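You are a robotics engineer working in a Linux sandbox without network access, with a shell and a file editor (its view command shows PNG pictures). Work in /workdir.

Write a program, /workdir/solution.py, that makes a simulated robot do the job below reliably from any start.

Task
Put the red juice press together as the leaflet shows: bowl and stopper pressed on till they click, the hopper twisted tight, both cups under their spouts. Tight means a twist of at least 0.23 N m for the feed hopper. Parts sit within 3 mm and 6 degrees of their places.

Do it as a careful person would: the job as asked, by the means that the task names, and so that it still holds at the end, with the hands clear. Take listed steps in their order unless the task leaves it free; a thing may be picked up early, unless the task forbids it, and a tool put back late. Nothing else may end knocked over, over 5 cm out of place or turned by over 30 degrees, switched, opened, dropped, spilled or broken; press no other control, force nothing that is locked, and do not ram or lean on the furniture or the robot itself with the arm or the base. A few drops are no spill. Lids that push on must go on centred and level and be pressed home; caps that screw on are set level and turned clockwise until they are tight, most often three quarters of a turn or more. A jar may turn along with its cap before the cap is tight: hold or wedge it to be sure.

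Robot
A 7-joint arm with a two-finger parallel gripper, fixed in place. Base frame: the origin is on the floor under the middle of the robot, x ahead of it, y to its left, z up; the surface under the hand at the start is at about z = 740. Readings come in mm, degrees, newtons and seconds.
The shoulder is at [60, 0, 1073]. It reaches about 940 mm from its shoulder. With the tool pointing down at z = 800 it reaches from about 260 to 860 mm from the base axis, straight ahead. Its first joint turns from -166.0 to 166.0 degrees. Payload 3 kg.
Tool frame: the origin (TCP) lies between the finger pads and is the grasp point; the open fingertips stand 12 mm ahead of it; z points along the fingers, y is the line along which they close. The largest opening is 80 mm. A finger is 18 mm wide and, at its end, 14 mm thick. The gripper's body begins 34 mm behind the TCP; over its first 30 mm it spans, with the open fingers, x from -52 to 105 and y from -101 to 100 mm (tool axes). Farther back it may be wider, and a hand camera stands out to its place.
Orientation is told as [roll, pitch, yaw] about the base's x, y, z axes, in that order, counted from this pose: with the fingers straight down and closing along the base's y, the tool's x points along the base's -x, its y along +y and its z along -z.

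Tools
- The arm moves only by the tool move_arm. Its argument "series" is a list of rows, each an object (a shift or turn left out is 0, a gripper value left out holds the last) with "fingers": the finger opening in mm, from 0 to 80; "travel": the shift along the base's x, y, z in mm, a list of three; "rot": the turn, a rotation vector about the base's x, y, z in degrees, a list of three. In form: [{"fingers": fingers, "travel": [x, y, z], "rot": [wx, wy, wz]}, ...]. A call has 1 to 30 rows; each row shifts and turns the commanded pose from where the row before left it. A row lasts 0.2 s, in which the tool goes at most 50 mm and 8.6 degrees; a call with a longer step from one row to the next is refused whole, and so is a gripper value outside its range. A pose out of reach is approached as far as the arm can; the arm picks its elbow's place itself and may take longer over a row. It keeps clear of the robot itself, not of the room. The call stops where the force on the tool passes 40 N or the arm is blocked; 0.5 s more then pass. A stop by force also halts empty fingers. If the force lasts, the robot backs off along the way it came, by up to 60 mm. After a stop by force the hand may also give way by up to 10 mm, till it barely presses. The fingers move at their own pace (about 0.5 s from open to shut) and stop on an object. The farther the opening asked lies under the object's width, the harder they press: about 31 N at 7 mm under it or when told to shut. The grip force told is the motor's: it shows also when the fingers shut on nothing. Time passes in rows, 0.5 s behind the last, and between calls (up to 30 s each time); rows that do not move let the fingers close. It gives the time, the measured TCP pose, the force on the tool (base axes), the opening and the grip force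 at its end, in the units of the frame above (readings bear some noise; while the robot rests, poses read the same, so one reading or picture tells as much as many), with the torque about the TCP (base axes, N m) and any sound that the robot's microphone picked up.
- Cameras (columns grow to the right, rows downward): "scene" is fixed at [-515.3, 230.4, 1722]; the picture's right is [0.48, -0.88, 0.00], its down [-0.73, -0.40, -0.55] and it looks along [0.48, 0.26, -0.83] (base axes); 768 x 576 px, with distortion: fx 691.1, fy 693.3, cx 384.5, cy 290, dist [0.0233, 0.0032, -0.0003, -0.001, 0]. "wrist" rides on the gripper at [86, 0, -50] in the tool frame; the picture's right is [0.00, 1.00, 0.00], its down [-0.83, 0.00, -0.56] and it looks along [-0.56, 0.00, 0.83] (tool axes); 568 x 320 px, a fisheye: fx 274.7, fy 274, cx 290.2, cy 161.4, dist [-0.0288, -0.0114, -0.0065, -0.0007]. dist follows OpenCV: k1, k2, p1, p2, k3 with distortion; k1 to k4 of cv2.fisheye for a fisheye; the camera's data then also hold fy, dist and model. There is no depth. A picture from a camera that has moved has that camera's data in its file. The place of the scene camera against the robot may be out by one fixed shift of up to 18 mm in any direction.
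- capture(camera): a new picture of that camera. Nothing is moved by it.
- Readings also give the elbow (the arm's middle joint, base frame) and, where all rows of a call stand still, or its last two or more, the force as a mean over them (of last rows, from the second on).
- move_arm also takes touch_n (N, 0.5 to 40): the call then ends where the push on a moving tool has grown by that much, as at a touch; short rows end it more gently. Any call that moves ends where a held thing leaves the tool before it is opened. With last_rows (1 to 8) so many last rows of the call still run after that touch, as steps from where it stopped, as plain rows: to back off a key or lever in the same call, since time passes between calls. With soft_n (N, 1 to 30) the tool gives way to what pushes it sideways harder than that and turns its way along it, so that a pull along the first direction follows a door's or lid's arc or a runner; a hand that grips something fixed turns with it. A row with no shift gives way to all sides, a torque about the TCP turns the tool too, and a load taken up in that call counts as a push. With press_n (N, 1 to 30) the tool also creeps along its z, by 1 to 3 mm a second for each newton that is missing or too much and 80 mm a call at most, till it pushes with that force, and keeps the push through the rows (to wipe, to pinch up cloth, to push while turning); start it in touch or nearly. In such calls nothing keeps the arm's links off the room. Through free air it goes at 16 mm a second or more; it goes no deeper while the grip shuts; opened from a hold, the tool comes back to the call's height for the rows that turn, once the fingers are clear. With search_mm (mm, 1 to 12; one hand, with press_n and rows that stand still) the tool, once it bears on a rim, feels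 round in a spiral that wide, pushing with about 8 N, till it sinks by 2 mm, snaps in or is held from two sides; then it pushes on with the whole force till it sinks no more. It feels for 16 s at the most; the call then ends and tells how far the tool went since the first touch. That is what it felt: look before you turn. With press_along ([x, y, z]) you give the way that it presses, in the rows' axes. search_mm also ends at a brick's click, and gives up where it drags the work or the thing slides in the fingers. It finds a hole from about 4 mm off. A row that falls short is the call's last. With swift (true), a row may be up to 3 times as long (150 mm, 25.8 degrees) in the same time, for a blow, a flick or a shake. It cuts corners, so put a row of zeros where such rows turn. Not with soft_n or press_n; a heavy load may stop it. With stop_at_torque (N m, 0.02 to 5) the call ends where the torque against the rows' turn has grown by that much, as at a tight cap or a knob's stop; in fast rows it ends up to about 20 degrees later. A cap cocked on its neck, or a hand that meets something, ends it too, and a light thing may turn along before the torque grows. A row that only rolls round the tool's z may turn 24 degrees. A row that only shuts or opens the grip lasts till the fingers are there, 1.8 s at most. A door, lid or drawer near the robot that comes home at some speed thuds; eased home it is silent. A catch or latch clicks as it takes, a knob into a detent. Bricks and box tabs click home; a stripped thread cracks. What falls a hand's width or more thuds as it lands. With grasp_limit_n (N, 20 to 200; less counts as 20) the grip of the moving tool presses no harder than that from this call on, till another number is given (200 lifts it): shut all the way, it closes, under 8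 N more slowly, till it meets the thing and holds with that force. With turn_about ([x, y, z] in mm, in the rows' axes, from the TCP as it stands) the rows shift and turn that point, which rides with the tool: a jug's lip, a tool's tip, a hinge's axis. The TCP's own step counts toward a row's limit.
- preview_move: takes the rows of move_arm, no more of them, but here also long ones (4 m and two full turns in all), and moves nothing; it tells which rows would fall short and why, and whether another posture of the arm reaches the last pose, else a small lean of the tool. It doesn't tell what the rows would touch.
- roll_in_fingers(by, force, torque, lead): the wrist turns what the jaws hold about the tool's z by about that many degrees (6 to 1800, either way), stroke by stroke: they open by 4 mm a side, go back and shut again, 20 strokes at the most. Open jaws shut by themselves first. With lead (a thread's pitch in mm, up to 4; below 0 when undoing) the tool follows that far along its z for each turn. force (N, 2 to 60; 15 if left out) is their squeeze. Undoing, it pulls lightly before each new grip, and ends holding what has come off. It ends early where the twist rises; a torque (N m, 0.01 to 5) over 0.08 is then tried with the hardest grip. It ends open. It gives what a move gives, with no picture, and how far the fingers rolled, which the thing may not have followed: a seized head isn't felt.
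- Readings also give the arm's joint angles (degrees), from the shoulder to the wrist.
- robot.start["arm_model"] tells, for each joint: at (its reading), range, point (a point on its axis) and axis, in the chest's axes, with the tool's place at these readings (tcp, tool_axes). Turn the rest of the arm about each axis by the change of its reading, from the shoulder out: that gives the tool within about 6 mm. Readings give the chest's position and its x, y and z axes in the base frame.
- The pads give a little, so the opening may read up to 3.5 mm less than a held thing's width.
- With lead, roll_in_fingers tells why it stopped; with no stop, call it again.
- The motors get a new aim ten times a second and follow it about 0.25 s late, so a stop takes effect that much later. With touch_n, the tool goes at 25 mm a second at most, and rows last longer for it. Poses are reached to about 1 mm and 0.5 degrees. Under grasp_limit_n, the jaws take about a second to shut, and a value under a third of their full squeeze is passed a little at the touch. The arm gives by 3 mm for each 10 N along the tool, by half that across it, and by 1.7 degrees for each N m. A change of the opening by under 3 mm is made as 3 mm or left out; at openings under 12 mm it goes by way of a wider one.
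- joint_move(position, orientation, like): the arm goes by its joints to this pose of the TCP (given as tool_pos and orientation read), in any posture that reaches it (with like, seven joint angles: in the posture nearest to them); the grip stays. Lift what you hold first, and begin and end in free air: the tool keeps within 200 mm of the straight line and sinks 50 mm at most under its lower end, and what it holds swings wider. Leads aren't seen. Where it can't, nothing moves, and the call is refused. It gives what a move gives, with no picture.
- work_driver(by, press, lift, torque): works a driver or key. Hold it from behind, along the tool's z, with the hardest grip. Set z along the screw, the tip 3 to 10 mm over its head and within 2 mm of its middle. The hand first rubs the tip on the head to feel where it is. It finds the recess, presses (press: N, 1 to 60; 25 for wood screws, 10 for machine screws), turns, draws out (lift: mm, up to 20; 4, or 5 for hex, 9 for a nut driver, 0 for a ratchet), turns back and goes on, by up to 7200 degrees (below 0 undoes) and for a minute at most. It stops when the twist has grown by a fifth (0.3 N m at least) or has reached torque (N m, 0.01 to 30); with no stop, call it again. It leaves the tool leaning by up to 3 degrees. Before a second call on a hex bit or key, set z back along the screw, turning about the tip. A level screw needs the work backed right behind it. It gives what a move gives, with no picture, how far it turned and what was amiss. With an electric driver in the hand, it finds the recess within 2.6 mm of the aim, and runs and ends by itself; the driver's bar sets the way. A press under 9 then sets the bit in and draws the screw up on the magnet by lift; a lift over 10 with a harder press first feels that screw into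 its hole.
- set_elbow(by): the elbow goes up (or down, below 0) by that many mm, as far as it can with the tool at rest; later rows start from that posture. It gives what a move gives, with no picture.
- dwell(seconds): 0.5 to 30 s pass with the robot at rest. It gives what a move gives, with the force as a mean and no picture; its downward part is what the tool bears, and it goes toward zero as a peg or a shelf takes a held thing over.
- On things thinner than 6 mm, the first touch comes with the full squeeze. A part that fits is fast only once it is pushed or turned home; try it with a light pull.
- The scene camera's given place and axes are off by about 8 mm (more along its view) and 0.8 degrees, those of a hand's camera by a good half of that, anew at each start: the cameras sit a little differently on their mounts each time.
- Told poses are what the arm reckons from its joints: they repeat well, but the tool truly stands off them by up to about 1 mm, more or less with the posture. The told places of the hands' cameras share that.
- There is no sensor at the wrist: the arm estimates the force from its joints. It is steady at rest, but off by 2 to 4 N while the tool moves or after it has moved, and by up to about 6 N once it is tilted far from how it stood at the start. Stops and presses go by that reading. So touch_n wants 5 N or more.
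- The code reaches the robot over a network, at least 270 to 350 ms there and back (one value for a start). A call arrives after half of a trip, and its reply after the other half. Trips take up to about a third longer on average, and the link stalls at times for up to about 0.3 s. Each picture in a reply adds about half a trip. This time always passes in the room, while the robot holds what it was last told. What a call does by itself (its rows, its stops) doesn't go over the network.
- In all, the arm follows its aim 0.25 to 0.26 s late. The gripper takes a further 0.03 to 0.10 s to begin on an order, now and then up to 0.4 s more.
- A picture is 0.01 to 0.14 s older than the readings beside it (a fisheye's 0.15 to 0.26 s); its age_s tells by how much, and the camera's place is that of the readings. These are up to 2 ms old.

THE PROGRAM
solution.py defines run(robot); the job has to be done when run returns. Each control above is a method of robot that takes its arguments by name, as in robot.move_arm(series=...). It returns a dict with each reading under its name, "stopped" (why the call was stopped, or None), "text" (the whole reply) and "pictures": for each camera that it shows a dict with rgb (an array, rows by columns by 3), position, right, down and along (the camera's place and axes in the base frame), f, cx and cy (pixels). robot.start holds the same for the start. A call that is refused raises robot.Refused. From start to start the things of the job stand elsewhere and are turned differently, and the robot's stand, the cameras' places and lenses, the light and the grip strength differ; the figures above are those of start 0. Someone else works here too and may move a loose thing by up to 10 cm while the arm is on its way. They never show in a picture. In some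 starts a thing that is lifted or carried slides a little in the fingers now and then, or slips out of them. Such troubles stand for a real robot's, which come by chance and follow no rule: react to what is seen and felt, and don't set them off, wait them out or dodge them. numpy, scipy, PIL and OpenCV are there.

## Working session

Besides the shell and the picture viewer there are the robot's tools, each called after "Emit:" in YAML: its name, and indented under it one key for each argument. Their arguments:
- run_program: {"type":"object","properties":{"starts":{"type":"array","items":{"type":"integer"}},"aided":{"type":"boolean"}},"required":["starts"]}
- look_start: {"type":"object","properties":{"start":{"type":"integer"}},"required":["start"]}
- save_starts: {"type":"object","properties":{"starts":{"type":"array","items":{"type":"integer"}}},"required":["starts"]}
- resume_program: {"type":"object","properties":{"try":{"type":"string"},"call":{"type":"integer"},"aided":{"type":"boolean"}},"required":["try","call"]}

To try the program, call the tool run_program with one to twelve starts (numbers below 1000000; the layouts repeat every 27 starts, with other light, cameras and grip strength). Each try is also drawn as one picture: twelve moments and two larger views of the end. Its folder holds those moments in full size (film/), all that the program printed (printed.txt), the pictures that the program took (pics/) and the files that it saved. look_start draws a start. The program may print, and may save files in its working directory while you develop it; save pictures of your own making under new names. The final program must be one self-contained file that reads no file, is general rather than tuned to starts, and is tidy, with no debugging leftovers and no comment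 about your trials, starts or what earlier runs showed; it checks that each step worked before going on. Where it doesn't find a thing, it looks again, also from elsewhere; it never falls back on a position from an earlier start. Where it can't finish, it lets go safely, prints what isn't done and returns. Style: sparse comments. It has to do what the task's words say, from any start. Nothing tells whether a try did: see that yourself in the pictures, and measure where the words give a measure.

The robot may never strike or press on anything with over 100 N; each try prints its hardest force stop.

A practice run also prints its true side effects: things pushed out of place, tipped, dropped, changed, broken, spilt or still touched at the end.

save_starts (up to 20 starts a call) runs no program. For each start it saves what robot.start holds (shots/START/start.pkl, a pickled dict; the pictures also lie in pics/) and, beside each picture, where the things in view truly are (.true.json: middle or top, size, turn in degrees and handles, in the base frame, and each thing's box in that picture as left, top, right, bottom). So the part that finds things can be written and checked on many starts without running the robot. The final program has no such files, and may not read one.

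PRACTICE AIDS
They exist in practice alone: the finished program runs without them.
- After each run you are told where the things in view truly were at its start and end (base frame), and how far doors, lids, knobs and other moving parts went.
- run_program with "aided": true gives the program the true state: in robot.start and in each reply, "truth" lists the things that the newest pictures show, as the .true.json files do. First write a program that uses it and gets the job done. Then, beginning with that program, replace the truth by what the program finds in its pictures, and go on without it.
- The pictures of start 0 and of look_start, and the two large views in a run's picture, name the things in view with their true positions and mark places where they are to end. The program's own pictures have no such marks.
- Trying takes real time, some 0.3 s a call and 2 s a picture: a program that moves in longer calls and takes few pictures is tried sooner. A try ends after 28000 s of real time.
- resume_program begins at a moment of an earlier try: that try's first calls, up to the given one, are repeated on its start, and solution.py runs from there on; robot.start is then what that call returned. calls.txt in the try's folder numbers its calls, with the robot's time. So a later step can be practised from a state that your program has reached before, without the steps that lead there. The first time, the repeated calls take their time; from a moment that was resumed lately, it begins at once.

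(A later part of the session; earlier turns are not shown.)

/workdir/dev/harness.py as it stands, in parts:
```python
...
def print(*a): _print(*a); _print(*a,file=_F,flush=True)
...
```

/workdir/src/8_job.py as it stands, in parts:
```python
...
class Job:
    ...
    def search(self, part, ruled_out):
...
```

```bash
cd /workdir; cat src/6_parts.py src/7_bench.py
```

```text
# ---------------------------------------------------------------- the parts

class Grip:
    """A place on a part for the pads, which meet it so far ahead of the TCP. Inner grips spread the fingers."""

    def __init__(self, height, width, cost=0.0, radius=0.0, ahead=0.0, inner=False, play=3.5):
        self.height, self.width, self.cost, self.radius, self.ahead, self.inner = height, width, cost, radius, ahead, inner
        self.play, self.loose = play, width - 22 if inner else min(80, width + 20)
        self.tight = min(80, width + 9) if inner else 0

    def grasp(self, lean):
        return backed(pose((0, self.radius, self.height), tool_axes(0, lean)), self.ahead)

    def suits(self, shape, lean):
        T = self.grasp(lean)
        coming = min(shape.distance(carry(backed(T, by), hand_skin(self.loose, 3))).min() for by in (0, 8, 16, 28))
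        holding = shape.distance(carry(T, hand_skin(self.width + (-9 if self.inner else 7), 3))).min()
        return coming > 2 and holding > 0 and (abs(lean) <= 25 or not self.inner)


class Part:
    """The seat is its place on the motor; it comes into that from so far above. Rests are the tilts that it can lie at."""

    def __init__(self, name, shape, seat=(0, 0, 0), entry=0, grips=(), rests=(), plain=None):
        self.name, self.shape, self.seat, self.entry, self.grips, self.rests = name, shape, pose(seat), entry, grips, rests
        self.plain, self.is_keyed = plain or shape, shape is BOWL
        self.rim = {BOWL: 2, STRAINER: 4, AUGER: 17, STOPPER: 5}.get(shape, entry)
        self.pose, self.home, self.lost_at, self.seated, self.failed_grasps, self.misses = None, None, None, False, [], 0
        self.clicks = shape in (BOWL, STOPPER)
        self.is_fast = not self.clicks and shape is not HOPPER

    @property
    def middle(self):
        return carry(self.pose, self.shape.middle)

    @property
    def least_score(self):
        """The longer it is missed, the poorer a match will do."""
        return max(0.1 - 0.012 * self.misses, 0.05)

    @cached_property
    def holds(self):
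        leans = np.r_[-170:-50:10, -50:50:5, 50:181:10]
        return [(grip, lean) for grip in self.grips for lean in leans if grip.suits(self.plain, lean)]

    def doubts(self, tools):
        """A cost for the tool poses that are like a grasp that has failed; none is tried more than three times."""
        failures = sum((between(tools[:, :3, 2], tool[:3, 2]) < 12) & (np.abs(tools[:, :3, 1] @ tool[:3, 1]) > 0.9)
                       for tool in self.failed_grasps)
        return np.where(failures < 3, 8.0 * failures, np.inf)

    def spin_for(self, grasp):
        """The turn round its own axis, if that is free, which brings the pads onto the y axis of a goal."""
        return pose(axes=rz(0 if self.is_keyed else 90 - heading(grasp[:3, 1])))


def wall_grips(height, radius, thickness, cost, ahead=3):
    return [Grip(height, thickness, cost, side * radius, ahead) for side in (-1, 1)]


def leaflet_steps():
    cup = [Grip(49, 55.6), Grip(57, 56.2, 0.7), Grip(64, 56.4, 1.5), Grip(36, 54.6, 1), Grip(10, 52.6, 4)]
    bowl = [Grip(74, 75.8, ahead=6, inner=True), Grip(75, 75.8, 1, ahead=7, inner=True), *wall_grips(75, 53.9, 3.2, 8)]
    cage = [Grip(62, 65.9, ahead=5, inner=True), *wall_grips(63, 48.6, 4.7, 8), *wall_grips(3, 48.6, 4.7, 10)]
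    strainer = [Grip(69, 51, ahead=3.5, inner=True), *wall_grips(69, 42.1, 6.2, 8), Grip(12, 69, 10, ahead=4)]
    auger = [Grip(66, 13.5, ahead=4), Grip(67, 13.5, 1, ahead=6), Grip(68.5, 13.5, 7, ahead=8.5), Grip(22, 55, 6, ahead=4)]
    pusher = [Grip(73, 26.8, ahead=4), Grip(74, 26.8, 1, ahead=6), Grip(30, 38.6, 5), Grip(8, 38.6, 6)]
    stopper = [Grip(19, 17.6, ahead=3.5), Grip(19, 17.6, 3, ahead=6), Grip(12.5, 17.6, 6, ahead=10.5)]
    return [
        Part('juice cup', JUICE_CUP, (*GREEN_RING, 12), 7, cup, (88, 180)),
        Part('pulp cup', PULP_CUP, (*GREY_RING, 12), 7, cup, (88, 180)),
        Part('bowl', BOWL, (0, 0, 98), 30, bowl, (90, 180), PLAIN_BOWL),
        Part('wiper cage', CAGE, (0, 0, 103), 77, cage, (90, 180)),
        Part('strainer', STRAINER, (0, 0, 103), 77, strainer, (79, 180)),
        Part('auger', AUGER, (0, 0, 111), 69, auger, (70, 90, 116), PLAIN_AUGER),
        Part('hopper', HOPPER, (0, 0, 172), 10, [Grip(54, 48.3), Grip(70, 55, 6, ahead=3)], (118,)),
        Part('pusher', PUSHER, (0, 0, 188), 58, pusher, (80, 130, 180)),
        Part('stopper', STOPPER, (*SOCKET, 117), 8, stopper, (90, 180))]


# ---------------------------------------------------------------- what stands where

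def best_of(scored):
    return max(scored, key=lambda entry: entry[0])


def alike(stances, stance):
    return [max(tilt, stance[0]) < 30 or (tilt == stance[0] and abs(wrap(towards - stance[1])) < 50) for tilt, towards in stances]


class Bench:
    def __init__(self, kinematics):
        self.kinematics, self.area = kinematics, None
        self.motor, self.leaflet, self.parts = Part('motor', MOTOR), Part('leaflet', LEAFLET), leaflet_steps()
        *self.cups, self.bowl, _, _, _, self.hopper, self.pusher, self.stopper = self.parts

    def things(self, but=None):
        return [thing for thing in (self.motor, self.leaflet, *self.parts) if thing.pose is not None and thing is not but]

    def seat(self, part):
        return self.motor.pose @ part.seat

    def is_on_press(self, part):
        return part.pose is not None and apart(part.middle[:2], self.seat(part)[:2, 3]) < 25

    def is_overhung(self, part):
        """Once the bowl is on, a cup has to come in under its spout from the side."""
        return part in self.cups and self.bowl.seated

    def shift_motor(self, T):
        for part in self.parts:
            if self.is_on_press(part):
                part.pose = T @ inverse(self.motor.pose) @ part.pose
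        self.motor.pose = T

    def fence(self, points):
        """The hand keeps over the area between the shoulder and these points, as walls may stand beyond it."""
        self.area = ConvexHull(np.vstack([points, self.kinematics.shoulder])[:, :2]).equations

    def outside(self, points):
        return (points[..., :2] @ self.area[:, :2].T + self.area[:, 2]).max(-1)

    def clearance(self, points, but=None, most=40):
        """For each set of points, how near it comes to any thing."""
        nearest = np.full(points.shape[:-1], most, np.float32)
        low, high = points.min(-2), points.max(-2)
        for thing in self.things(but):
            middle, size = thing.middle, thing.shape.size + most
            for i in np.flatnonzero(apart(np.clip(middle, low, high), middle) < size):
                near = apart(points[i], middle) < size
                distance = thing.shape.distance(carry(inverse(thing.pose), points[i, near]))
                nearest[i, near] = np.minimum(nearest[i, near], distance)
        return nearest.min(-1)

    def arm_room(self, joints, but=None):
        return self.clearance(self.kinematics.links(joints), but, FOREARM_RADIUS + 50) - FOREARM_RADIUS

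    def judge(self, tools, body, but=None, floor=BOARD, room=2.5, rise=0):
        """The cost of each tool pose; infinite if it is out of reach, also when raised, or the body has no room."""
        cost, lean = np.full(len(tools), np.inf), between(tools[:, :3, 2], -UP)
        lowest = tools[:, 2, 3] + (tools[:, 2, :3] @ body.T).min(1)
        good = np.flatnonzero((lean < 52) & (lowest > floor + 1))
        if len(good):
            raised = tools[good] + np.outer([0, 0, rise, 0], [0, 0, 0, 1])
            joints, spare = self.kinematics.solve(np.vstack([tools[good], raised]))
            spare = spare.reshape(2, -1).min(0)
            good, joints, spare = (a[spare > 0] for a in (good, joints[:len(good)], spare))
        if len(good):
            points = carry(np.float32(tools[good]), body)
            clear, beside = self.clearance(points, but, room + 14), self.arm_room(joints, but)
            out = np.maximum(self.outside(points[:, ::7]).max(1), self.outside(self.kinematics.links(joints)).max(1) + FOREARM_RADIUS)
            allowed = (clear > room) & (beside > 15) & (out < 165 + np.maximum(self.outside(tools[good, :3, 3]), 0))
            low = 3 * np.maximum(floor + 3.5 - lowest[good], 0) + np.maximum(BOARD + 2 - lowest[good], 0)
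            costs = ((lean[good] / 15) ** 2 + (room + 14 - clear) / 4 + (50 - beside) / 10 + np.maximum(12 - spare, 0) / 4
                     + np.maximum(out - 60, 0) / 12 + low)
            cost[good] = np.where(allowed, costs, np.inf)
        return cost

    def viewpoints(self, point, count, distance, body, subject=None, aside=0.0):
        """Tool poses from which the camera sees the point from different sides."""
        bearing, tools, costs = heading(point - self.kinematics.shoulder), [], []
        for yaw, lean, further in product(range(-90, 200, 30), (-14, 0, 14), (0, 60, 140)):
            R = tool_axes(bearing + yaw, lean)
            sight = R @ unit(CAMERA[:3, 2] + [0, aside, 0])
            tools.append(pose(point - (distance + further) * sight - R @ CAMERA[:3, 3], R))
            costs.append(further / 35)
        tools = np.array(tools)
        eyes = carry(tools, CAMERA[None, :3, 3])
        sights = eyes[:, 0] - point
        costs = costs + self.judge(tools, body, floor=850, room=25) + np.where(self.outside(carry(tools, body[::7])).max(1) > 90, np.inf, 0)
        if subject:
            target = subject.middle + subject.shape.middle / 2
            costs += 7 * (self.clearance(target + (eyes - target) * np.linspace(0.1, 1, 40)[:, None], subject) < 4)
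        chosen = []
        while len(chosen) < count and np.isfinite(costs).any():
            chosen.append(costs.argmin())
            costs += 8 * np.exp(-(between(sights, sights[chosen[-1]]) / 35) ** 2)
            costs[chosen[-1]] = np.inf
        return [tools[i] for i in sorted(chosen)]

    def detect(self, part, views, centre, reach, any_way_up=True, ruled_out=()):
        """The best match for the part within reach of the centre, as a score and a pose."""
        shape, shifts = part.plain, grid(80, 8)
        stances = [(0, 0)]
        if any_way_up:
            stances += [(tilt, h) for tilt in (15, *part.rests) for h in range(0, 360, {15: 60, 180: 360}.get(tilt, 20))]
        tiles = grid(reach + 70, 160) + [*centre[:2], 745]
        tiles = tiles[apart(tiles[:, :2], self.kinematics.shoulder[:2]) < 1020]
        if not len(tiles):
            return 0.0, None
        places = (tiles[:, None] + shifts).reshape(-1, 3)
        scores = np.array([np.concatenate([scan(shape, shifted(shape.resting(*stance), tile), shifts, views, 3) for tile in tiles])
                           for stance in stances])
        scores[:, (apart(places[:, :2], centre[:2]) > reach) | ~self.is_free(part, places + shape.middle)] = 0
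        for place in ruled_out:
            scores[:, apart(places[:, :2], place[:2]) < 30] = 0
        found, least = [(0.0, None)], max(0.55 * scores.max(), 0.04)
        for attempt in range(12):
            which, where = np.unravel_index((scores if attempt else scores[:1]).argmax(), scores.shape)
            if scores[which, where] > (least if attempt else 0.04) and (attempt < 5 or best_of(found)[0] < 0.15):
                scores[np.ix_(alike(stances, stances[which]), apart(places, places[where]) < 30)] = 0
                found.append(self.settle(part, views, places[where], *stances[which]))
        score, T = best_of(found)
        if score and any_way_up:
            place = np.r_[carry(T, shape.middle)[:2], 745]
            scores = np.array([scan(shape, shifted(shape.resting(*stance), place), grid(12, 2) + UP * z, views, 2).max()
                               for stance in stances for z in (-4, 3)]).reshape(-1, 2).max(1)
            scores += [tilt % 180 == 0 for tilt, _ in stances]
            for _ in range(4):
                stance = stances[scores.argmax()]
                scores[alike(stances, stance)] = 0
                found.append(self.settle(part, views, place, *stance))
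        return best_of(found)

    def is_free(self, part, places):
        """Where the middle of a loose part may be: not at the robot, inside another part or behind the leaflet."""
        free = np.hypot(*places[:, :2].T) > 290
        for other in self.parts:
            if other is not part and other.pose is not None:
                free &= apart(places, other.middle) > 0.55 * other.shape.size
        if self.leaflet.pose is not None:
            free &= (np.abs(carry(inverse(self.leaflet.pose), places)[:, :2] - [0, 80]) > [220, 170]).any(1)
        return free

    def plausible(self, part, T):
        """How far a match there is believed."""
        middle, skin = carry(T, part.plain.middle), carry(T, part.plain.skin[::5])
        sunk = skin[:, 2].min() < TABLE - 8 or MOTOR.distance(carry(inverse(self.motor.pose), skin)).min() < -4
        if sunk or not self.is_free(part, middle[None])[0]:
            return 0.0
        return 0.6 if apart(middle[:2], self.motor.middle[:2]) < 100 else 1.0

    def settle(self, part, views, place, tilt, towards):
        """The score and the exact pose of a part that lies about so."""
        shape, tilt = part.plain, tilt * (tilt > 30)
        if tilt % 180:
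            stances = [(tilt + more, towards + by, z) for more, by, z in product((-7, 0, 7), (-10, 0, 10), (TABLE, BOARD))]
        else:
            stances = [(tilt, 0, TABLE), (tilt, 0, BOARD)]
            stances += [(tilt + more, h, TABLE) for more in (8, 17) if more > shape.least_tilt for h in range(0, 360, 45)]
        _, T = best_match(shape, [shifted(shape.resting(t, h), [*place[:2], z]) for t, h, z in stances], grid(12, 3), views, 2)
        T, quality = self.refine(part, self.spin(part, T, views), nearest_views(views, place, 6))
        # The head of an upturned stopper alone passes for an upright one; an upright bowl passes for an upturned one.
        weight = {STOPPER: 2.9, PLAIN_BOWL: 1.6}.get(shape, 2) if T[2, 2] < -0.9 else 2
        score = max(match(either, T, views) for either in {shape, part.shape})
        return weight * quality * score * self.plausible(part, T), T

    @staticmethod
    def spin(part, T, views):
        """Finds the turn round its own axis of a part that is not round."""
        if part.shape.is_round:
            return T
        return best_match(part.shape, [T @ pose(axes=rz(yaw)) for yaw in range(0, 360, 10)], grid(3, 3), views, 2)[1]

    def detect_on_press(self, part, views):
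        """The score and the pose of the part in its seat or, if that matches clearly better, cocked or caught above it."""
        seat, middle = self.seat(part), pose(part.plain.middle)
        cocked = [seat @ middle @ pose(axes=turn(polar(tilt, towards))) @ inverse(middle)
                  for tilt, towards in [(0, 0), *product((10, 20, 31), range(0, 360, 30))]]
        shifts = np.vstack([grid(18, 3) + UP * z for z in range(3, part.entry + 16, 3)])
        found = []
        for T, play, weight in ((seat, 1, 1), (best_match(part.plain, cocked, shifts, views, 2)[1], 3, 0.7)):
            T, quality = fit(part.shape, self.spin(part, T, views), views, [play] * 5 + [0 if part.shape.is_round else 5], (4, 3))
            if part.is_keyed:
                T, quality = fit_turn(part.shape, T, views)
            found.append((2 * weight * quality * match(part.shape, T, views), T))
            debug('on press', part, T, quality, found[-1][0])
        return best_of(found)

    def is_seated(self, part, T):
        off = inverse(self.seat(part)) @ T
        shift = carry(off, part.shape.middle) - part.shape.middle
        return (np.hypot(*shift[:2]) < 3 and abs(shift[2]) < (5.5 if part.shape is HOPPER else 3.5) and between(off[:3, 2], UP) < 5
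                and not (part.is_keyed and abs(heading(off[:3, 0])) > 4))

    @staticmethod
    def refine(part, T, views, reaches=(6, 3)):
        """Fits a loose part; one that is nearly level is taken to stand flat on the table or a board."""
        shape, twist = part.shape, 0 if part.shape.is_round else 5
        T, quality = fit(shape, T, views, [3, 3, 3, 4, 4, twist], reaches, frame=T[:3, :3])
        if part.is_keyed:
            T, quality = fit_turn(shape, T, views)
        up = UP * np.sign(T[2, 2])
        if between(T[:3, 2], up) < shape.least_tilt:
            axes, middle = turn(swing(T[:3, 2], up)) @ T[:3, :3], carry(T, shape.middle)
            level = TABLE if middle[2] - shape.middle[2] < (TABLE + BOARD) / 2 - 1 else BOARD
            if abs(middle[2] - shape.middle[2] - level) < 6:
                middle[2] = level + shape.middle[2]
            return fit(shape, pose(middle - axes @ shape.middle, axes), views, [3, 3, 0.3, 0, 0, twist], (3, 3))
        return T, quality

    def plan(self, part, goals, rise, steepest=180):
        """A grip, the tool's pose on the part and one of the goals, such that it can be taken and put there."""
        yaws = heading(part.pose[2, :3]) + np.arange(0, 360, 15)
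        holds = [(grip, lean, yaw) for grip, lean in part.holds if abs(lean) <= steepest for yaw in yaws]
        grasps = np.array([pose(axes=rz(yaw)) @ grip.grasp(lean) for grip, lean, yaw in holds])
        costs = np.array([grip.cost + (min(abs(lean), 45) / 20) ** 2 for grip, lean, _ in holds])
        tools = part.pose @ grasps
        costs += part.doubts(tools)
        floor, lift = carry(part.pose, part.shape.skin)[:, 2].min(), part.entry + 35 if self.is_on_press(part) else 120
        for grip in part.grips:
            these = np.array([hold[0] is grip for hold in holds])
            costs[these] += self.judge(tools[these], hand_skin(grip.loose), part, floor, rise=lift)
        order = [i for i in np.argsort(costs) if np.isfinite(costs[i])]
        if not part.is_keyed:
            order = list({holds[i][:2]: i for i in reversed(order)}.values())
            order.sort(key=costs.__getitem__)
        best, batch = (np.inf, None), 240 // max(len(goals), 1)
        for first in range(0, len(order) * bool(goals), batch):
            some = order[first:first + batch]
            if costs[some[0]] + min(extra for _, extra in goals) + 1 > best[0]:
                break
            for grip in {holds[i][0] for i in some}:
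                spins = {i: part.spin_for(grasps[i]) for i in some if holds[i][0] is grip}
                pairs = [(i, goal @ spin, extra) for i, spin in spins.items() for goal, extra in goals]
                totals = self.judge_places(part, grip, np.array([goal @ grasps[i] for i, goal, _ in pairs]), rise)
                totals += [costs[i] + extra for i, _, extra in pairs]
                i, goal, _ = pairs[totals.argmin()]
                best = min(best, (totals.min(), (grip, grasps[i], goal)), key=lambda entry: entry[0])
        return best[1]

    def judge_places(self, part, grip, tools, rise):
        tools = tools + np.outer([0, 0, 7 if part.shape is CAGE else 1, 0], [0, 0, 0, 1])
        return self.judge(tools, hand_skin(grip.loose), part, TABLE, rise=rise)

    def seat_goals(self, part):
        return [(self.seat(part) @ pose(axes=rz(yaw)), 0.0) for yaw in range(0, 360, 360 if part.is_keyed else 15)]

    def seats_in_reach(self, motor):
        """Whether the hand gets at the seats beside the axis, in their turn, with the motor standing so."""
        trial = copy(self)
        trial.motor, trial.parts = copy(self.motor), []
        trial.motor.pose = motor
        for part in self.parts:
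            if part.seat[:2, 3].any():
                grip = part.grips[0]
                grasps = [grip.grasp(lean) for hold, lean in part.holds if hold is grip and abs(lean) <= 35]
                tools = np.array([goal @ grasp for goal, _ in trial.seat_goals(part) for grasp in grasps])
                if not np.isfinite(trial.judge_places(part, grip, tools, part.entry + 40)).any():
                    return False
            trial.parts.append(copy(part))
            trial.parts[-1].pose = trial.seat(part)
        return True

    def free_places(self, part):
        """A few places on the table with room for the part, and their costs."""
        homes = np.array([p.home for p in self.parts if p.home is not None])[:, :2]
        edges = ConvexHull(np.vstack([homes, self.motor.middle[:2]])).equations
        places = grid(700, 35)[:, :2] + self.motor.pose[:2, 3]
        places = np.vstack([homes, places[(places @ edges[:, :2].T + edges[:, 2]).max(1) < -30]])
        room = self.clearance(np.insert(places, 2, BOARD + 20, 1)[:, None], part, 160) - part.shape.size
        costs = np.where(room > 10, np.maximum(90 - room, 0) / 20 + apart(places[:, None], homes).min(1) / 40
                         + ((apart(places, self.kinematics.shoulder[:2]) - 580) / 130) ** 2, np.inf)
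        for _ in range(4):
            if np.isfinite(costs).any():
                best = costs.argmin()
                yield np.r_[places[best], BOARD], costs[best]
                costs[apart(places, places[best]) < 80] = np.inf

    def rest_goals(self, part, tilt, short=0):
        """Poses on the table at that tilt, or so far short of it; a lying part should lie handy for being set up."""
        spots = [(pose(place, rz(h)), cost) for place, cost in self.free_places(part) for h in range(0, 360, 30)]
        onward = np.full(len(spots), 30.0 if tilt else 0.0)
        for grip, lean in part.holds:
            if tilt and spots and 40 <= lean <= 50 and not grip.inner:
                lying = [part.shape.resting(tilt, 0, yaw) @ grip.grasp(lean) for yaw in (0, 180)]
                tools = np.array([spot @ tool for spot, _ in spots for tool in lying])
                costs = self.judge(tools, hand_skin(grip.loose), part, TABLE + 6, 10, 120)
                onward = np.minimum(onward, costs.reshape(-1, 2).min(1))
        stances = [part.shape.resting(tilt + short, 0, yaw) for yaw in ((0, 180) if tilt + short else (0,))]
        return [(spot @ stance, cost + more) for (spot, cost), more in zip(spots, onward) for stance in stances]

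    def plan_aside(self, part):
        """A plan for putting the part down, upright or as near to that as the hand can turn it in one go."""
        tilt = between(part.pose[:3, 2], UP)
        rests = [(0, share * part.shape.safe_tilt) for share in (0, 0.5, 1)]
        rests += [(rest, short) for rest in part.rests for short in (0, 12, 24) if rest + short < min(tilt + 15, 180)]
        return next(filter(None, (self.plan(part, self.rest_goals(part, *rest), 60) for rest in rests)), None)

    def plan_anyhow(self, part):
        """Where no proper grip has room, any hold will do that gets the part into the open as it lies."""
        shape, rest = part.plain, self.rest_goals(part, between(part.pose[:3, 2], UP))
        goals = [goal @ pose(axes=rz(heading(goal[2, :3]) - heading(part.pose[2, :3]))) for goal, _ in rest]
        holds = np.array(list(product((0.3, 1, 1.7), range(0, 360, 15), range(-50, 51, 10), (4, 10, 20))))
        tools = np.array([backed(pose(carry(part.pose, share * shape.middle), tool_axes(heading(part.pose[:3, 2]) + yaw, lean)), back)
                          for share, yaw, lean, back in holds])
        grasps, floor, options = inverse(part.pose) @ tools, carry(part.pose, shape.skin)[:, 2].min(), []
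        costs = 6 * np.abs(holds[:, 0] - 1) + 3 * np.abs(np.sin(np.radians(2 * holds[:, 1]))) + holds[:, 3] / 4 + part.doubts(tools)
        for grip in (Grip(0, width, play=0.7 * width) for width in (16, 36, 60, 72)):
            hand, gap = hand_skin(grip.loose), np.linspace((0, -grip.width / 2, 9), (0, grip.width / 2, 9), 30)
            fits = shape.distance(carry(grasps, gap)).min(1) < -1
            for by in (0, 10, 20):
                fits[fits] = shape.distance(carry(backed(grasps[fits], by), hand)).min(1) > 2
            totals = costs[fits] + self.judge(tools[fits], np.vstack([hand, gap]), part, floor, 1.5, 120)
            options += [(total, grip, grasp) for total, grasp in zip(totals, grasps[fits]) if np.isfinite(total)]
        for _, grip, grasp in sorted(options, key=lambda option: option[0])[:20 * bool(goals)]:
            totals = self.judge_places(part, grip, goals @ grasp, 60) + [extra for _, extra in rest]
            if np.isfinite(totals).any():
                return grip, grasp, goals[totals.argmin()]
```

```bash
cd /workdir; cat dev/d.sh; cat dev/harness.py; cat dev/again.py; ls runs | tail -12; grep -nE "twisted|gripped|centre|pressed|hopper " runs/099_start26/debug.txt | cut -c1-200 | head -70
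```

```text
grep -v -E "short:|neighbour|survey|motor|aim |leaflet|calibrated|on press|ELBOW|as seen|] grasp" $1/debug.txt | sed -E 's/ +/ /g; s/\[ /[/g; s/ p[0-9]+ [0-9]+s c[0-9]+//' | cut -c1-150 | head -${2:-50}


# ================= development harness (not part of the final program)
import pickle as _pk, time as _tm
_TN={'juice cup':'juice cup','pulp cup':'pulp cup','bowl':'juicing bowl','wiper cage':'wiper cage','strainer':'strainer basket','auger':'auger','hopper':'feed hopper','pusher':'pusher','stopper':'spout stopper','motor':'juicer motor'}
_S={'truth':{},'log':[],'job':None,'t0':_tm.process_time(),'n':0,'events':[]}
_F=open('debug.txt','w'); _T=open('trace.txt','w'); _print=print
def print(*a): _print(*a); _print(*a,file=_F,flush=True)
def _dbg(*a): _print(*a,file=_F,flush=True)
def _fmt(a,part):
    if isinstance(a,Part): return a.name
    if isinstance(a,np.ndarray) and a.shape==(4,4):
        s=f'<{a[:3,3].round(1)} {turn_of(a[:3,:3]).round(1) if a[2,2]>0 else np.r_[yaw_and_swing(a[:3,:3])[0],yaw_and_swing(a[:3,:3])[1][:2]].round(1)}'
        t=_S['truth'].get(_TN[part.name]) if part is not None and part.name in _TN else None
        if t and a[2,3]>500:
            off={'motor':[0,-27,64],'bowl':[0,-11,41]}.get(part.name,part.shape.middle)
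            s+=f" err{(carry(a,np.array(off,float))-t['centre']).round(1)} tilt {between(a[:3,2],UP):.0f}/{t['tilt']}"+(f" yaw {wrap(heading(a[:3,0])-t['yaw']):.1f}" if part.name in('motor','bowl') else '')
        return s+'>'
    if isinstance(a,np.ndarray): return str(a.round(2))
    if isinstance(a,(float,np.floating)): return f'{a:.2f}'
    return str(a)
def debug(*args):
    job=_S['job']; part=next((a for a in args if isinstance(a,Part)),job.bench.motor if args[0] in('motor','calibrated','check motor') else None)
    _S['events'].append((len(_S['log']),[a.name if isinstance(a,Part) else a.copy() if isinstance(a,np.ndarray) else a for a in args],None if job.in_hand is None else job.in_hand.copy(),[(t.pose,t.home,t.seated) for t in (job.bench.motor,job.bench.leaflet,*job.bench.parts)],job.bench.area))
    _dbg(f"  [{_S['n']} p{len(_S['log'])} {job.arm.reply['time']:.0f}s c{_tm.process_time()-_S['t0']:.0f}]",*[_fmt(a,part) for a in args])
def _watch(r):
    job=_S['job']
    if job is None or not job.held or 'tool_pos' not in r or not r.get('truth'): _S['rel']=None if job is None or not job.held else _S.get('rel'); return
    t=next((t for t in r['truth'] if t['name']==_TN[job.held.name]),None)
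    if t is None: return
    R=Rotation.from_euler('xyz',r['orientation'],degrees=True).as_matrix()@FINGERS_DOWN; rel=(np.array(t['centre'])-r['tool_pos'])@R
    if _S.get('rel') is not None and apart(rel,_S['rel'])>2.5: _dbg('    SLIDE',job.held.name,_S['n'],(rel-_S['rel']).round(1),'tilt',t['tilt'],'z',t['centre'][2]); _S['rel']=rel
    if _S.get('rel') is None: _S['rel']=rel
class _Spy:
    def __init__(s,robot): s._r=robot; s.start=robot.start; s.Refused=robot.Refused
    def __getattr__(s,name):
        f=getattr(s._r,name)
        def call(**kw):
            _S['n']+=1; r=f(**kw)
            if isinstance(r,dict):
                for t in r.get('truth',[]) or []: _S['truth'][t['name']]=t
                _watch(r)
                if 'tool_pos' in r:
                    tr={t['name']:t for t in r.get('truth',[]) or []}
                    _print(_S['n'],name,{k:v for k,v in kw.items() if k!='series'},np.round(np.sum([w.get('travel',[0,0,0]) for w in kw['series']],0),1) if 'series' in kw else '',f"t{r['time']:.1f}",r['tool_pos'],r['orientation'],'F',r['ft_force'],r['torque'],'o',r['opening'],'J',np.round(r['joint angles']).astype(int).tolist(),*[f"{k[-6:]} {tr[k]['centre']} {tr[k]['yaw']}/{tr[k]['tilt']}" for k in ('juice cup','juicing bowl','feed hopper','spout stopper') if k in tr],r.get('heard') or '',file=_T,flush=True)
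                if name=='capture':
                    a=_S['job'].arm; c=r['pictures'][kw['camera']]
                    _S['log'].append((kw['camera'],dict(c,rgb=cv2.imencode('.png',c['rgb'])[1]),r.get('truth',[]),a.tool,a.reply['opening']))
                if 'joint angles' in r and _S['job'] is not None:
                    j=np.array(r['joint angles']); K=_S['job'].arm.kinematics; room=_S['job'].bench.arm_room(j[None],_S['job'].held)[0]
                    if room<5 or j[5]<3: _dbg('    POSTURE',j,'room',round(float(room)),_S['n'])
                if r.get('heard'): _dbg('    HEARD',r['heard'],_S['n'])
                if r.get('stopped') and 'as much as' not in r['stopped']: _dbg('    STOP',r['stopped'][:90],_S['n'])
                if name=="set_elbow": _dbg("    ELBOW",r["joint angles"],_S["n"])
                if name=="joint_move": _dbg('    joint_move',r['joint angles'])
                if name=='preview_move' and 'would fall short' in r: _dbg('    short:',str(r['would fall short'])[:150])
            return r
        return call
_run,_init=run,Job.__init__
def _init2(self,robot): _init(self,robot); _S['job']=self
Job.__init__=_init2
def run(robot):
    np.set_printoptions(suppress=True,linewidth=200)
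    try: _run(_Spy(robot))
    finally: _pk.dump((_S['log'],_S['events'],_S['job'].mount,{k:v for k,v in robot.start.items() if k!='pictures'}),open('log2.pkl','wb'))
# usage: again.py START  -> dev build that can be resumed on that start with a fresh survey
import pickle, subprocess, sys, numpy as np
st=pickle.load(open(f'/workdir/shots/{sys.argv[1]}/start.pkl','rb'))
def plain(a): return {k:plain(v) for k,v in a.items()} if isinstance(a,dict) else np.asarray(a).tolist()
keep={k:plain(st[k]) for k in ('arm_model','chest axes','chest position')}
src=subprocess.check_output('cd /workdir; cat src/*.py dev/harness.py',shell=True,text=True)
src+='\n_st='+repr(keep)+'\n_K=Kinematics\ndef Kinematics(start): return _K(_st)\n'
if len(sys.argv)>2: src+=open(sys.argv[2]).read()
open('/workdir/solution.py','w').write(src)
098_start19
098_start22
098_start23
098_start5
098_start7
099_start11
099_start17
099_start21
099_start23
099_start26
099_start6
099_start7
9:  [44 p15 59s c17] survey hopper <[742.3 320.6 747.3] [ 0.  0. -0.] err[ 0.3  0.6 -0.7] tilt 0/0> 0.54
20:  [64 p19 110s c23] gripped 55.70 [ 1.2  0.7 -0.1]
35:  [103 p28 178s c28] gripped 55.70 [0.8 1.4 0. ]
51:  [142 p37 243s c37] gripped 75.80 [ 0.9  0.3 -1.1]
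57:  [156 p39 270s c38] pressed 918.90 [ 0.5 -3.2 18. ] True -2.43 569.71
68:  [186 p46 322s c46] gripped 65.90 [-2.4 -1.2 -1.8]
84:  [225 p55 392s c52] gripped 51.50 [1.  1.4 0. ]
100:  [265 p64 468s c60] gripped 13.50 [ 0.2  0.7 -1.9]
112:  [295 p72 520s c64] locate hopper <[742.4 319.8 748.1] [-0.  0.  0.] err[ 0.4 -0.2  0.1] tilt 0/0> 0.42
115:  [300 p73 528s c65] before grasp hopper <[742.3 319.9 748.3] [ 0. -0.  0.] err[ 0.3 -0.1  0.3] tilt 0/0> 0.76 0.25 [-0.17  0.06  0.24]
116:  [300 p73 528s c65] grasp hopper <[742.4 319.8 748.2] [0. 0. 0.] err[ 0.4 -0.2  0.2] tilt 0/0>
117:  [304 p73 536s c65] gripped 48.10 [ 0.6  0.7 -3.1]
118:  [305 p74 536s c65] as seen hopper <[742.1 319.3 748.2] [-0.1 -0.2 -0.3] err[-0.  -0.6  0.2] tilt 0/0> 0.70 [ 1.11  0.26 -0.24]
119:    SLIDE hopper 311 [-1.7  5.4 84.6] tilt 10 z 954.0
120:  [311 p74 550s c65] DROP hopper <[ 363.2  469.5 1054.9] [-127.7   -4.2    3. ] err[-1.7  6.8 64. ] tilt 175/10> [-10.58  -8.73 315.31]
131:  [340 p83 589s c68] on press hopper <[367.5 481.6 910.8] [ 0.7 -0.8 37.2] err[ 4.2 21.1 -6.2] tilt 1/10> 0.11 0.01
132:  [340 p83 589s c68] on press hopper <[363.4 464.8 918.8] [ 4.7 -1.4 37.2] err[0.5 1.7 1.7] tilt 5/10> 0.32 0.12
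133:  [340 p83 589s c68] verify hopper <[363.4 464.8 918.8] [ 4.7 -1.4 37.2] err[0.5 1.7 1.7] tilt 5/10> 0.12 False
136:  [345 p84 596s c69] before grasp hopper <[363.1 465.1 918.6] [ 4.7 -1.4 37.2] err[0.2 2.  1.4] tilt 5/10> 0.31 0.21 [-0.26  0.26 -0.26]
137:  [345 p84 596s c69] grasp hopper <[363.4 465.4 919.1] [ 6.3 -2.3 37.2] err[0.3 1.1 1.9] tilt 7/10>
138:  [349 p84 603s c69] gripped 48.50 [ 2.1 -0.1 -3. ]
139:  [350 p85 603s c69] as seen hopper <[363.9 466.6 919.9] [ 6.6 -2.2 37. ] err[0.9 0.2 1.6] tilt 7/9> 0.43 [-0.12  1.33 -0.24]
140:  [354 p86 608s c70] inspect hopper <[366.4 482.4 946.4] [ 0.1 -0.1 87.5] err[ 0.5 -0.7  1.4] tilt 0/2> 0.51 0.62 [ 0.03  0.6  -1.53]
144:  [356 p86 613s c70] inserted hopper <[366.3 482.9 916.5] [ 0. -0. 88.] err[ 0.4 -0.1  1.5] tilt 0/0> 4.95
146:  [368 p89 629s c71] on press hopper <[366.  482.9 914.2] [-0.  -0.  37.3] err[ 0.  -0.1 -0.8] tilt 0/0> 0.67 0.51
147:  [368 p89 629s c71] on press hopper <[366.  482.9 914.2] [-0.  -0.  37.3] err[ 0.  -0.1 -0.8] tilt 0/0> 0.68 0.35
148:  [368 p89 629s c71] verify hopper <[366.  482.9 914.2] [-0.  -0.  37.3] err[ 0.  -0.1 -0.8] tilt 0/0> 0.51 True
151:  [385 p94 657s c73] hopper hopper <[366.2 482.6 914.6] [ 0.  -0.  37.3] err[ 0.2 -0.4 -0.4] tilt 0/0> 0.69 0.00
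152:  [388 p95 661s c73] centre -0.32 0.72
153:  [393 p95 669s c73] pressed 954.50 [-0.8  1.7 16.8] False 1.01 570.61
154:  [399 p95 678s c73] gripped 48.60 [-1.   1.6 17. ] [-0.08, 0.09, 0.07] [-0.21  0.25 43.21]
155:  [400 p95 682s c73] twisted <[366.1 483.3 953.1] [32.3  0.3 -0.4]> [ 1.2 -0.2  6.5] [0.01, -0.11, 0.01] None
156:  [412 p95 699s c73] pressed 953.30 [-2.7 -2.6 25.6] False -3.64 570.17
158:  [413 p95 705s c73] twisted <[366.7 483.4 954.7] [81.8  0.5 -0.2]> [-2.8 -1.  30.8] [0.1, 0.48, -0.53] None
161:  [434 p100 736s c75] hopper hopper <[367.1 482.6 914.9] [ 0.  -0.  37.3] err[ 1.1 -0.4 -0.1] tilt 0/0> 0.72 0.00
162:  [437 p101 741s c75] centre -0.28 0.66
163:  [442 p101 749s c75] pressed 954.70 [-0.2 -3.4 17.7] False -2.98 570.70
164:  [449 p101 758s c75] gripped 48.30 [ 0.2 -3.1 17. ] [-0.05, 0.27, 0.09] [ 0.72  0.47 43.51]
165:  [450 p101 764s c75] twisted <[366.4 482.4 952.7] [99.8  0.  -0.1]> [ -3.1 -11.5  11.8] [0.17, 0.01, 0.11] None
166:  [451 p101 771s c75] twisted <[366.3 482.5 952.3] [88.2  0.1 -0.1]> [-1.8 -7.   9.6] [0.03, 0.0, 0.22] None
167:  [452 p101 778s c75] twisted <[366.5 482.7 951.8] [76.2  0.2 -0.1]> [-0.9 -8.5 12.7] [0.03, 0.07, 0.22] None
170:  [453 p101 781s c75] twisted <[365.6 483.4 951.7] [73.6  0.2 -0.2]> [-2.1 -2.5 -1.4] [0.21, -0.19, -0.01] stopped in row 10: the torque 
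173:  [473 p106 814s c76] hopper hopper <[365.6 483.2 911.9] [ 0.  -0.  37.3] err[0.6 0.2 0.9] tilt 0/0> 0.68 0.00
174:  [476 p107 819s c77] centre 0.02 0.71
175:  [480 p107 826s c77] pressed 951.40 [-1.6 -0.7 15.1] False -1.45 570.76
176:  [486 p107 834s c77] gripped 48.80 [-2.2 -0.3 15.2] [0.18, -0.42, -0.05] [-0.39  0.81 40.16]
178:  [500 p107 854s c77] pressed 951.60 [-0.4 -0.4 -1.6] False -0.55 571.99
180:  [502 p107 867s c77] twisted <[365.7 483.9 954.7] [152.    0.4   0.3]> [-2.5 -4.1 30.4] [-0.39, 0.49, -0.43] None
184:  [522 p112 900s c79] hopper hopper <[366.5 483.1 914.9] [ 0.  -0.  37.2] err[ 0.5  0.1 -0.1] tilt 0/0> 0.73 0.00
185:  [525 p113 904s c79] centre -0.65 0.67
186:  [527 p114 906s c79] centre -0.66 0.67
187:  [529 p115 908s c79] centre 0.31 0.67
188:  [534 p115 916s c79] pressed 954.60 [ 1.6 -3.8 15.8] False -2.35 571.87
189:  [540 p115 924s c79] gripped 48.60 [ 0.9 -4.5 17.6] [-0.09, 0.38, -0.09] [ 0.36  0.26 43.63]
190:  [541 p115 930s c79] twisted <[366.3 482.9 952.4] [99.7  0.4 -0. ]> [ -2.7 -11.8  11.4] [0.13, 0.13, 0.04] None
192:  [542 p115 937s c79] twisted <[366.5 484.1 952.3] [88.   0.3 -0.1]> [-0.7 -6.   8.6] [0.03, 0.07, 0.21] None
195:  [563 p120 972s c81] hopper hopper <[366.4 483.9 912.1] [ 0.  -0.  37.3] err[ 0.4 -0.1  0.1] tilt 0/0> 0.66 0.00
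196:  [566 p121 977s c81] centre -0.83 0.69
197:  [568 p122 979s c81] centre 0.03 0.70
198:  [573 p122 987s c81] pressed 952.00 [-1.8 -0.1 17.1] False -1.05 571.17
199:  [580 p122 997s c81] gripped 48.60 [-1.6 -0.2 18.9] [0.08, 0.04, 0.04] [ 0.49  0.96 40.74]
201:  [594 p122 1017s c81] pressed 952.10 [-0.5 -1.  -1.3] False -1.11 572.31
203:  [596 p122 1030s c81] twisted <[366.4 483.6 954.5] [151.4   0.3   0.4]> [-3.4 -4.3 31.8] [-0.37, 0.45, -0.44] None
206:  [617 p127 1064s c83] hopper hopper <[367.1 483.  914.9] [ 0.  -0.  37.2] err[ 1.1  0.  -0.1] tilt 0/0> 0.71 0.00
207:  [620 p128 1068s c83] centre -0.30 0.67
208:  [624 p128 1075s c83] pressed 954.70 [ 0.6 -1.8 16. ] False -1.20 571.30
209:  [631 p128 1084s c83] gripped 48.50 [ 0.8 -1.5 15.5] [-0.12, 0.18, 0.04] [ 0.7   0.3  43.58]
210:  [632 p128 1090s c83] twisted <[366.8 482.5 952.9] [99.8 -0.1 -0.1]> [ 0.8 -7.6  9.9] [0.15, 0.33, 0.11] None
211:  [633 p128 1097s c83] twisted <[366.6 482.5 952.5] [88.  -0.  -0.1]> [-0.5 -7.  10.8] [0.01, 0.33, 0.15] None
212:  [634 p128 1104s c83] twisted <[366.2 482.8 951.9] [76.1  0.1 -0.1]> [-3.5 -6.4 11.6] [-0.11, 0.1, 0.22] None
```

```bash
cd /workdir; cat > dev/lat.py <<'EOF'
import re,glob,sys,numpy as np
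rows=[]
for f in sorted(glob.glob('runs/*/trace.txt')):
    n=int(f.split('/')[1][:3])
    if n<int(sys.argv[1]): continue
    seq=[];
    for l in open(f):
        if "'press_n': 10," in l:
            F=np.array(eval(re.search(r' F (\[[^\]]*\])',l).group(1)))
            Tq=np.array(eval(re.search(r' F \[[^\]]*\] (\[[^\]]*\])',l).group(1)))
            seq.append((np.hypot(*F[:2]),'pop' in l,Tq[2],np.hypot(*Tq[:2])))
        elif seq and ('fingers' in l or 'capture' in l or 'preview' in l):
            rows.append((f.split('/')[1],seq)); seq=[]
for name,seq in rows:
    pop=any(s[1] for s in seq)
    print(name,'POP' if pop else '   ',' '.join(f"{s[0]:.0f}{'*' if s[1] else ''}" for s in seq),'| tq',' '.join(f'{s[2]:.2f}' for s in seq))
EOF
python3 dev/lat.py 70 | cut -c1-130 | tail -130
```

```text
(no output)
```

```bash
cd /workdir; grep -h press_n runs/099_start26/trace.txt | head -4 | cut -c1-420; ls runs/*/trace.txt | wc -l
```

```text
400 move_arm {'press_n': 5, 'press_along': [-0.06907843289205419, -0.10884533384921435, -0.9916556173422543], 'stop_at_torque': 0.5} [-0.5  0.6  0. ] t681.9 [366.1, 483.3, 953.1] [0.0, -0.5, 32.3] F [1.2, -0.2, 6.5] [0.01, -0.11, 0.01] o 48.6 J [27, 14, 32, 121, -10, 47, 33] ce cup [362.0, 377.0, 788.0] 131.0/0 g bowl [373.0, 474.0, 879.0] 37.0/0 hopper [366.0, 483.0, 950.0] -15.0/0 topper [93.0, 795.0, 759.0] 105.0/
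413 move_arm {'press_n': 29, 'press_along': [-0.06893776403767811, -0.10893448159813483, -0.9916556173422543], 'stop_at_torque': 2} [ 1.2 -0.8  0. ] t704.9 [366.7, 483.4, 954.7] [-0.1, -0.5, 81.8] F [-2.8, -1.0, 30.8] [0.1, 0.48, -0.53] o 48.6 J [20, 16, 38, 121, -13, 47, -15] ce cup [362.0, 377.0, 788.0] 131.0/0 g bowl [373.0, 474.0, 879.0] 37.0/0 hopper [366.0, 483.0, 952.0] 34.0/0 topper [93.0, 795.0, 759.0] 105.0
450 move_arm {'press_n': 10, 'press_along': [-0.06915976419936219, -0.10879367448274548, -0.9916556173422543], 'stop_at_torque': 0.5} [-0.5  1.5  0. ] t764.0 [366.4, 482.4, 952.7] [-0.1, 0.0, 99.8] F [-3.1, -11.5, 11.8] [0.17, 0.01, 0.11] o 48.3 J [43, 13, 15, 121, -5, 47, -39] ce cup [362.0, 377.0, 788.0] 131.0/0 g bowl [373.0, 474.0, 879.0] 37.0/0 hopper [366.0, 483.0, 950.0] -43.0/0 topper [93.0, 795.0, 759.0] 105
451 move_arm {'press_n': 10, 'press_along': [-0.06892333128777303, -0.10894361383653864, -0.9916556173422543], 'stop_at_torque': 0.33999999999999997} [0.1 0.2 0. ] t770.9 [366.3, 482.5, 952.3] [-0.1, -0.1, 88.2] F [-1.8, -7.0, 9.6] [0.03, 0.0, 0.22] o 48.3 J [44, 13, 14, 121, -4, 46, -28] ce cup [362.0, 377.0, 788.0] 131.0/0 g bowl [373.0, 474.0, 879.0] 37.0/0 hopper [366.0, 483.0, 949.0] -55.0/0 topper [93.0, 795.0,
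119
```

```bash
cd /workdir; cat > dev/lat.py <<'EOF'
import re,glob,sys,numpy as np
rows=[]
for f in sorted(glob.glob('runs/*/trace.txt')):
    n=int(f.split('/')[1][:3])
    if n<int(sys.argv[1]): continue
    seq=[]; prev=None
    for l in open(f):
        m=re.search(r' F (\[[^\]]*\]) (\[[^\]]*\])',l)
        if not m: continue
        F=np.array(eval(m.group(1))); Tq=np.array(eval(m.group(2)))
        if "'press_n': 10," in l:
            tr=np.array([float(v) for v in re.search(r'\} \[([^\]]*)\]',l).group(1).split()])
            seq.append((F,'pop' in l,Tq[2],tr,prev))
        elif seq and 'press_n' not in l and np.hypot(*Tq[:2])>=0 and float(re.search(r' o ([\d.]+)',l).group(1))>60:
            rows.append((f.split('/')[1],seq)); seq=[]
        prev=F
X=[];Y=[]
for name,seq in rows:
    pop=any(s[1] for s in seq)
    s=seq[0]
    if np.hypot(*s[3][:2])>0.45: X.append(s[3][:2]); Y.append((s[0]-s[4])[:2])
    print(name,'POP' if pop else '   ',s[3][:2],s[4][:2],s[0][:2],' '.join(f"{np.hypot(*s[0][:2]):.0f}{'*' if s[1] else ''}" for s in seq))
X=np.array(X);Y=np.array(Y)
u=X/np.linalg.norm(X,axis=1,keepdims=True); v=np.c_[-u[:,1],u[:,0]]
print(len(X),'travel',np.linalg.norm(X,axis=1).mean(),'dF along',(Y*u).sum(1).mean(),(Y*u).sum(1).std(),'across',(Y*v).sum(1).mean(),(Y*v).sum(1).std())
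EOF
python3 dev/lat.py 60 | cut -c1-110 | tail -100
```

```text
062_start120     [-0.3  1.9] [-3.9 -0.9] [-0.9 -3.9] 4 4 8 3 2
062_start122     [-0.2  1.4] [-0.2 -1.1] [-0.5 -4.8] 5 4 0 1
062_start123     [-0.7  1.5] [-1.5  0.1] [-1.5 -6.8] 7 7 2 3
062_start126     [-0.5  1.5] [0.8 1.3] [-0.2 -2. ] 2 4 2 2
062_start127     [-0.5  1.8] [0.6 1. ] [-1.8 -6. ] 6 7 2 3
063_start124     [-0.4  1.7] [ 0.  -1.9] [-0.7 -8.1] 8 6 2 2
063_start128     [-0.5  1.6] [-1.6 -1. ] [-1.9 -5.1] 5 9 1 1
063_start129     [-0.5  1.5] [2.1 0.9] [ 0.2 -5.3] 5 5 2 3
063_start130     [-0.5  1.4] [-2.9 -1.5] [-5.2 -8.9] 10 9 1 1
063_start131     [-0.4  1.6] [1.1 0.5] [-2.6 -7.3] 8 8 2 2
063_start132     [-0.6  1.6] [-0.4  3.8] [-1.1 -4. ] 4 3 1 0
064_start133     [-0.3  1.4] [ 0.2 -2. ] [-0.8 -4.1] 4 2 2 1
064_start134     [-0.5  1.5] [ 1.3 -2. ] [ 1.  -5.2] 5 7 3 3
064_start140     [0.6 1.5] [ 1.2 -1.4] [-2.5 -4.1] 5 4 2 2
064_start142     [-1.1  0.9] [ 0.3 -2.4] [ 3.5 -2.4] 4 5 1 1
064_start143     [-0.5  1.8] [-3.2 -4.1] [-0.8 -3.1] 3 5 3 3
065_start136     [-0.3  1.4] [ 0.1 -0.9] [-0.4 -4.7] 5 6 1 1
065_start137     [-0.5  1.6] [1.6 1.8] [ 0.8 -4.7] 5 5 2 2
065_start138     [-0.6  1.7] [-0.9 -0.6] [ 0.9 -6.9] 7 7 2 2
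065_start139     [1.6 0.3] [-0.6 -2.9] [-8.7  2.3] 9 8 2 1
065_start141     [-0.4  1.4] [-4.3 -1.2] [-3.6 -4.7] 6 7 3 2
065_start144     [-0.7  1.5] [-0.7  2.3] [-0.6 -7.1] 7 6 1 2
065_start145     [-0.5  1.5] [ 0.1 -0.6] [ 0.9 -7.7] 8 7 1 0
067_start135     [-1.1  0.7] [-2.9 -2.1] [0.4 0.7] 1 1 2 2
067_start146     [-0.8  1.2] [-0.4 -3.4] [ 0.  -5.5] 6 6 2 1
067_start147     [-0.3  1.9] [1.5 4.1] [-1.1 -3.9] 4 1 2 2
067_start148     [-0.4  1.6] [-2.5 -2. ] [-2.9 -7. ] 8 7 1 0
067_start149     [-0.2  1.4] [-1.3 -2. ] [ -4.  -10.7] 11 11 2 1
067_start150 POP [-0.7  1.5] [-0.7  1.2] [ 1.7 -5.7] 6 2 3*
067_start150     [-0.7  1.5] [ 0.8 -0.1] [-1.3 -2.6] 3 3 3 5 4
067_start150     [-0.7  1.5] [ 0.8 -0.2] [-0.3 -3.5] 4 4 2 2 1
067_start151     [-0.3  1.4] [-2.4 -1.8] [-2.  -5.6] 6 5 1 0
067_start152     [1.4 0.2] [-0.5  2.3] [-4.4  3.3] 6 6 2 2
067_start162     [-1.2  1. ] [ 0.9 -2.8] [ 5.8 -7. ] 9 7 1 0
069_start153 POP [-0.5  1.5] [-1.5 -5.1] [ -4.3 -11.7] 12 12 9*
069_start153     [-0.5  1.4] [-1.2 -4.5] [-3.3 -9.4] 10 9 10 3 3
069_start155     [-0.5  1.5] [-2.3 -2. ] [ 0.3 -4.5] 5 5 1 1
069_start156     [-0.4  1.4] [-2.2 -2.1] [-4.5 -7.7] 9 8 1 1
069_start157     [-0.5  1.3] [-1.2 -0.6] [-1.8 -6.1] 6 5 2 2
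069_start158     [-0.4  1.6] [0.4 2.3] [ 0.1 -4.8] 5 3 1 0
069_start304     [-1.2  0.9] [ 0.9 -3.8] [ 3.8 -3.3] 5 4 1 1
069_start306     [-0.7  1.5] [1.4 2.2] [-1.8 -4.3] 5 6 1 2
072_start326     [-0.5  1.6] [ 1.9 -0.9] [-0.2 -7.8] 8 8 1 1
092_start335     [-0.9  1.3] [-2.1 -2.5] [-1.7 -5.2] 5 4 1 1
092_start341     [1.4 0.2] [-4.5  3.8] [-6.2  0.9] 6 6 1 1
093_start0     [-1.2  0.9] [-0.9 -1.7] [ 3.3 -1.2] 4 4 0 1
093_start11     [-0.8  1.2] [ 0.4 -1.4] [-0.8 -7.5] 8 8 1 1
093_start13     [-0.4  1.7] [0.7 1.9] [-1.2 -3.9] 4 4 2 1
093_start24 POP [-0.6  1.6] [-1.5 -0.8] [-0.6 -7. ] 7 7 4*
093_start24     [-0.6  1.6] [-0.7 -1. ] [-0.8 -4.5] 5 6 6 1 1
093_start4     [1.4 0.3] [ 0.3 -0.7] [-4.4 -0.6] 4 4 2 2
093_start5     [0.5 1.2] [-1.2 -1.1] [ 0.2 -2.3] 2 4 0 0
093_start7     [-1.   0.8] [ 1.2 -2.3] [1.2 0.5] 1 2 2 2
093_start8     [-0.5  1.6] [0.6 2.8] [-1.9 -4.8] 5 5 1 1
094_start12     [-0.3  1.7] [-0.4 -1.7] [-1.8 -8. ] 8 9 2 2
094_start18     [-0.5  1.4] [0.4 1.8] [ 1.2 -3.6] 4 4 1 0
094_start20     [-0.5  1.5] [ 0.5 -1.4] [ 0.1 -8.8] 9 4 4 4
094_start25     [-0.3  1.4] [-3.4 -0.2] [-3.6 -5.1] 6 4 2 2
094_start6     [-0.5  1.6] [-1.6 -3.9] [-0.7 -4.8] 5 7 2 2
094_start9     [-0.7  1.5] [-2.  -0.2] [-1.4 -3.7] 4 6 1 1
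096_start3 POP [-0.6  1.7] [4.5 2.3] [-1.1 -9.3] 9 7*
096_start3     [-0.6  1.7] [0.9 1.7] [-0.8 -6.7] 7 6 7 0 1
096_start4     [1.6 0.3] [ 2.6 -1.5] [-3.3  1.2] 4 4 3 2
097_start1     [-0.2  1.2] [-4.2 -2.3] [-4.5 -2.1] 5 6 4 4
098_start10     [-0.5  1.6] [-1.2  1.2] [-3.5 -6.9] 8 7 2 2
098_start14 POP [-0.3  1.7] [ 0.5 -2.5] [-1.5 -7.9] 8 10 1*
098_start14 POP [-0.2  1.4] [0.4 0.3] [ -4.  -10.9] 12 11 7*
098_start14     [-0.2  1.4] [ 0.5 -0.2] [-3.2 -8.2] 9 8 8 2 1
098_start16     [-0.3  1.3] [ 0.3 -1.5] [ 0.5 -2.7] 3 4 1 1
098_start19     [-0.5  1.6] [-2.6 -2.2] [ -4.4 -10.1] 11 10 0 1
098_start22     [-0.5  1.4] [-0.4  0.1] [-0.7 -5. ] 5 5 6 1 1
098_start5     [0.5 1.3] [3.4 1.6] [-1.5 -3.1] 3 5 1 2
099_start11     [-0.8  1.2] [-0.9 -3.3] [ 1.  -4.1] 4 3 1 1
099_start17     [1.6 0.2] [-0.6  2.8] [-7.   4.4] 8 9 0 0
099_start21     [-0.5  1.5] [-2.1 -2.6] [-2.  -5.3] 6 6 3 3
099_start23     [-0.4  1.6] [-0.8 -1. ] [-3.4 -9.2] 10 9 1 1
099_start26 POP [-0.5  1.5] [ 0.2 -3.1] [ -3.1 -11.5] 12 7 9 3*
099_start26 POP [-0.5  1.5] [ 0.9 -4.5] [ -2.7 -11.8] 12 6*
099_start26 POP [-0.4  1.3] [ 0.8 -1.5] [ 0.8 -7.6] 8 7 7 5*
099_start26 POP [-0.5  1.4] [ 1.2 -2.1] [-2.  -8.7] 9 11 8*
099_start26 POP [-0.4  1.3] [-1.2 -3.1] [-2.3 -8.1] 8*
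099_start26 POP [-0.4  1.3] [ 2.2 -1.4] [ -1.5 -10.7] 11 11 11 7*
099_start26     [-0.4  1.2] [ 1.5 -7.6] [ -1.7 -11. ] 11 12 8 1 1
099_start6     [-0.5  1.5] [-0.2 -2.9] [-0.4 -7. ] 7 8 2 2
099_start7     [-1.1  0.8] [-1. -2.] [ 2.4 -2.3] 3 2 2 1
85 travel 1.5607612871672283 dF along -4.678161965678196 2.3052198575217138 across 2.1204374802461943 2.514202
```

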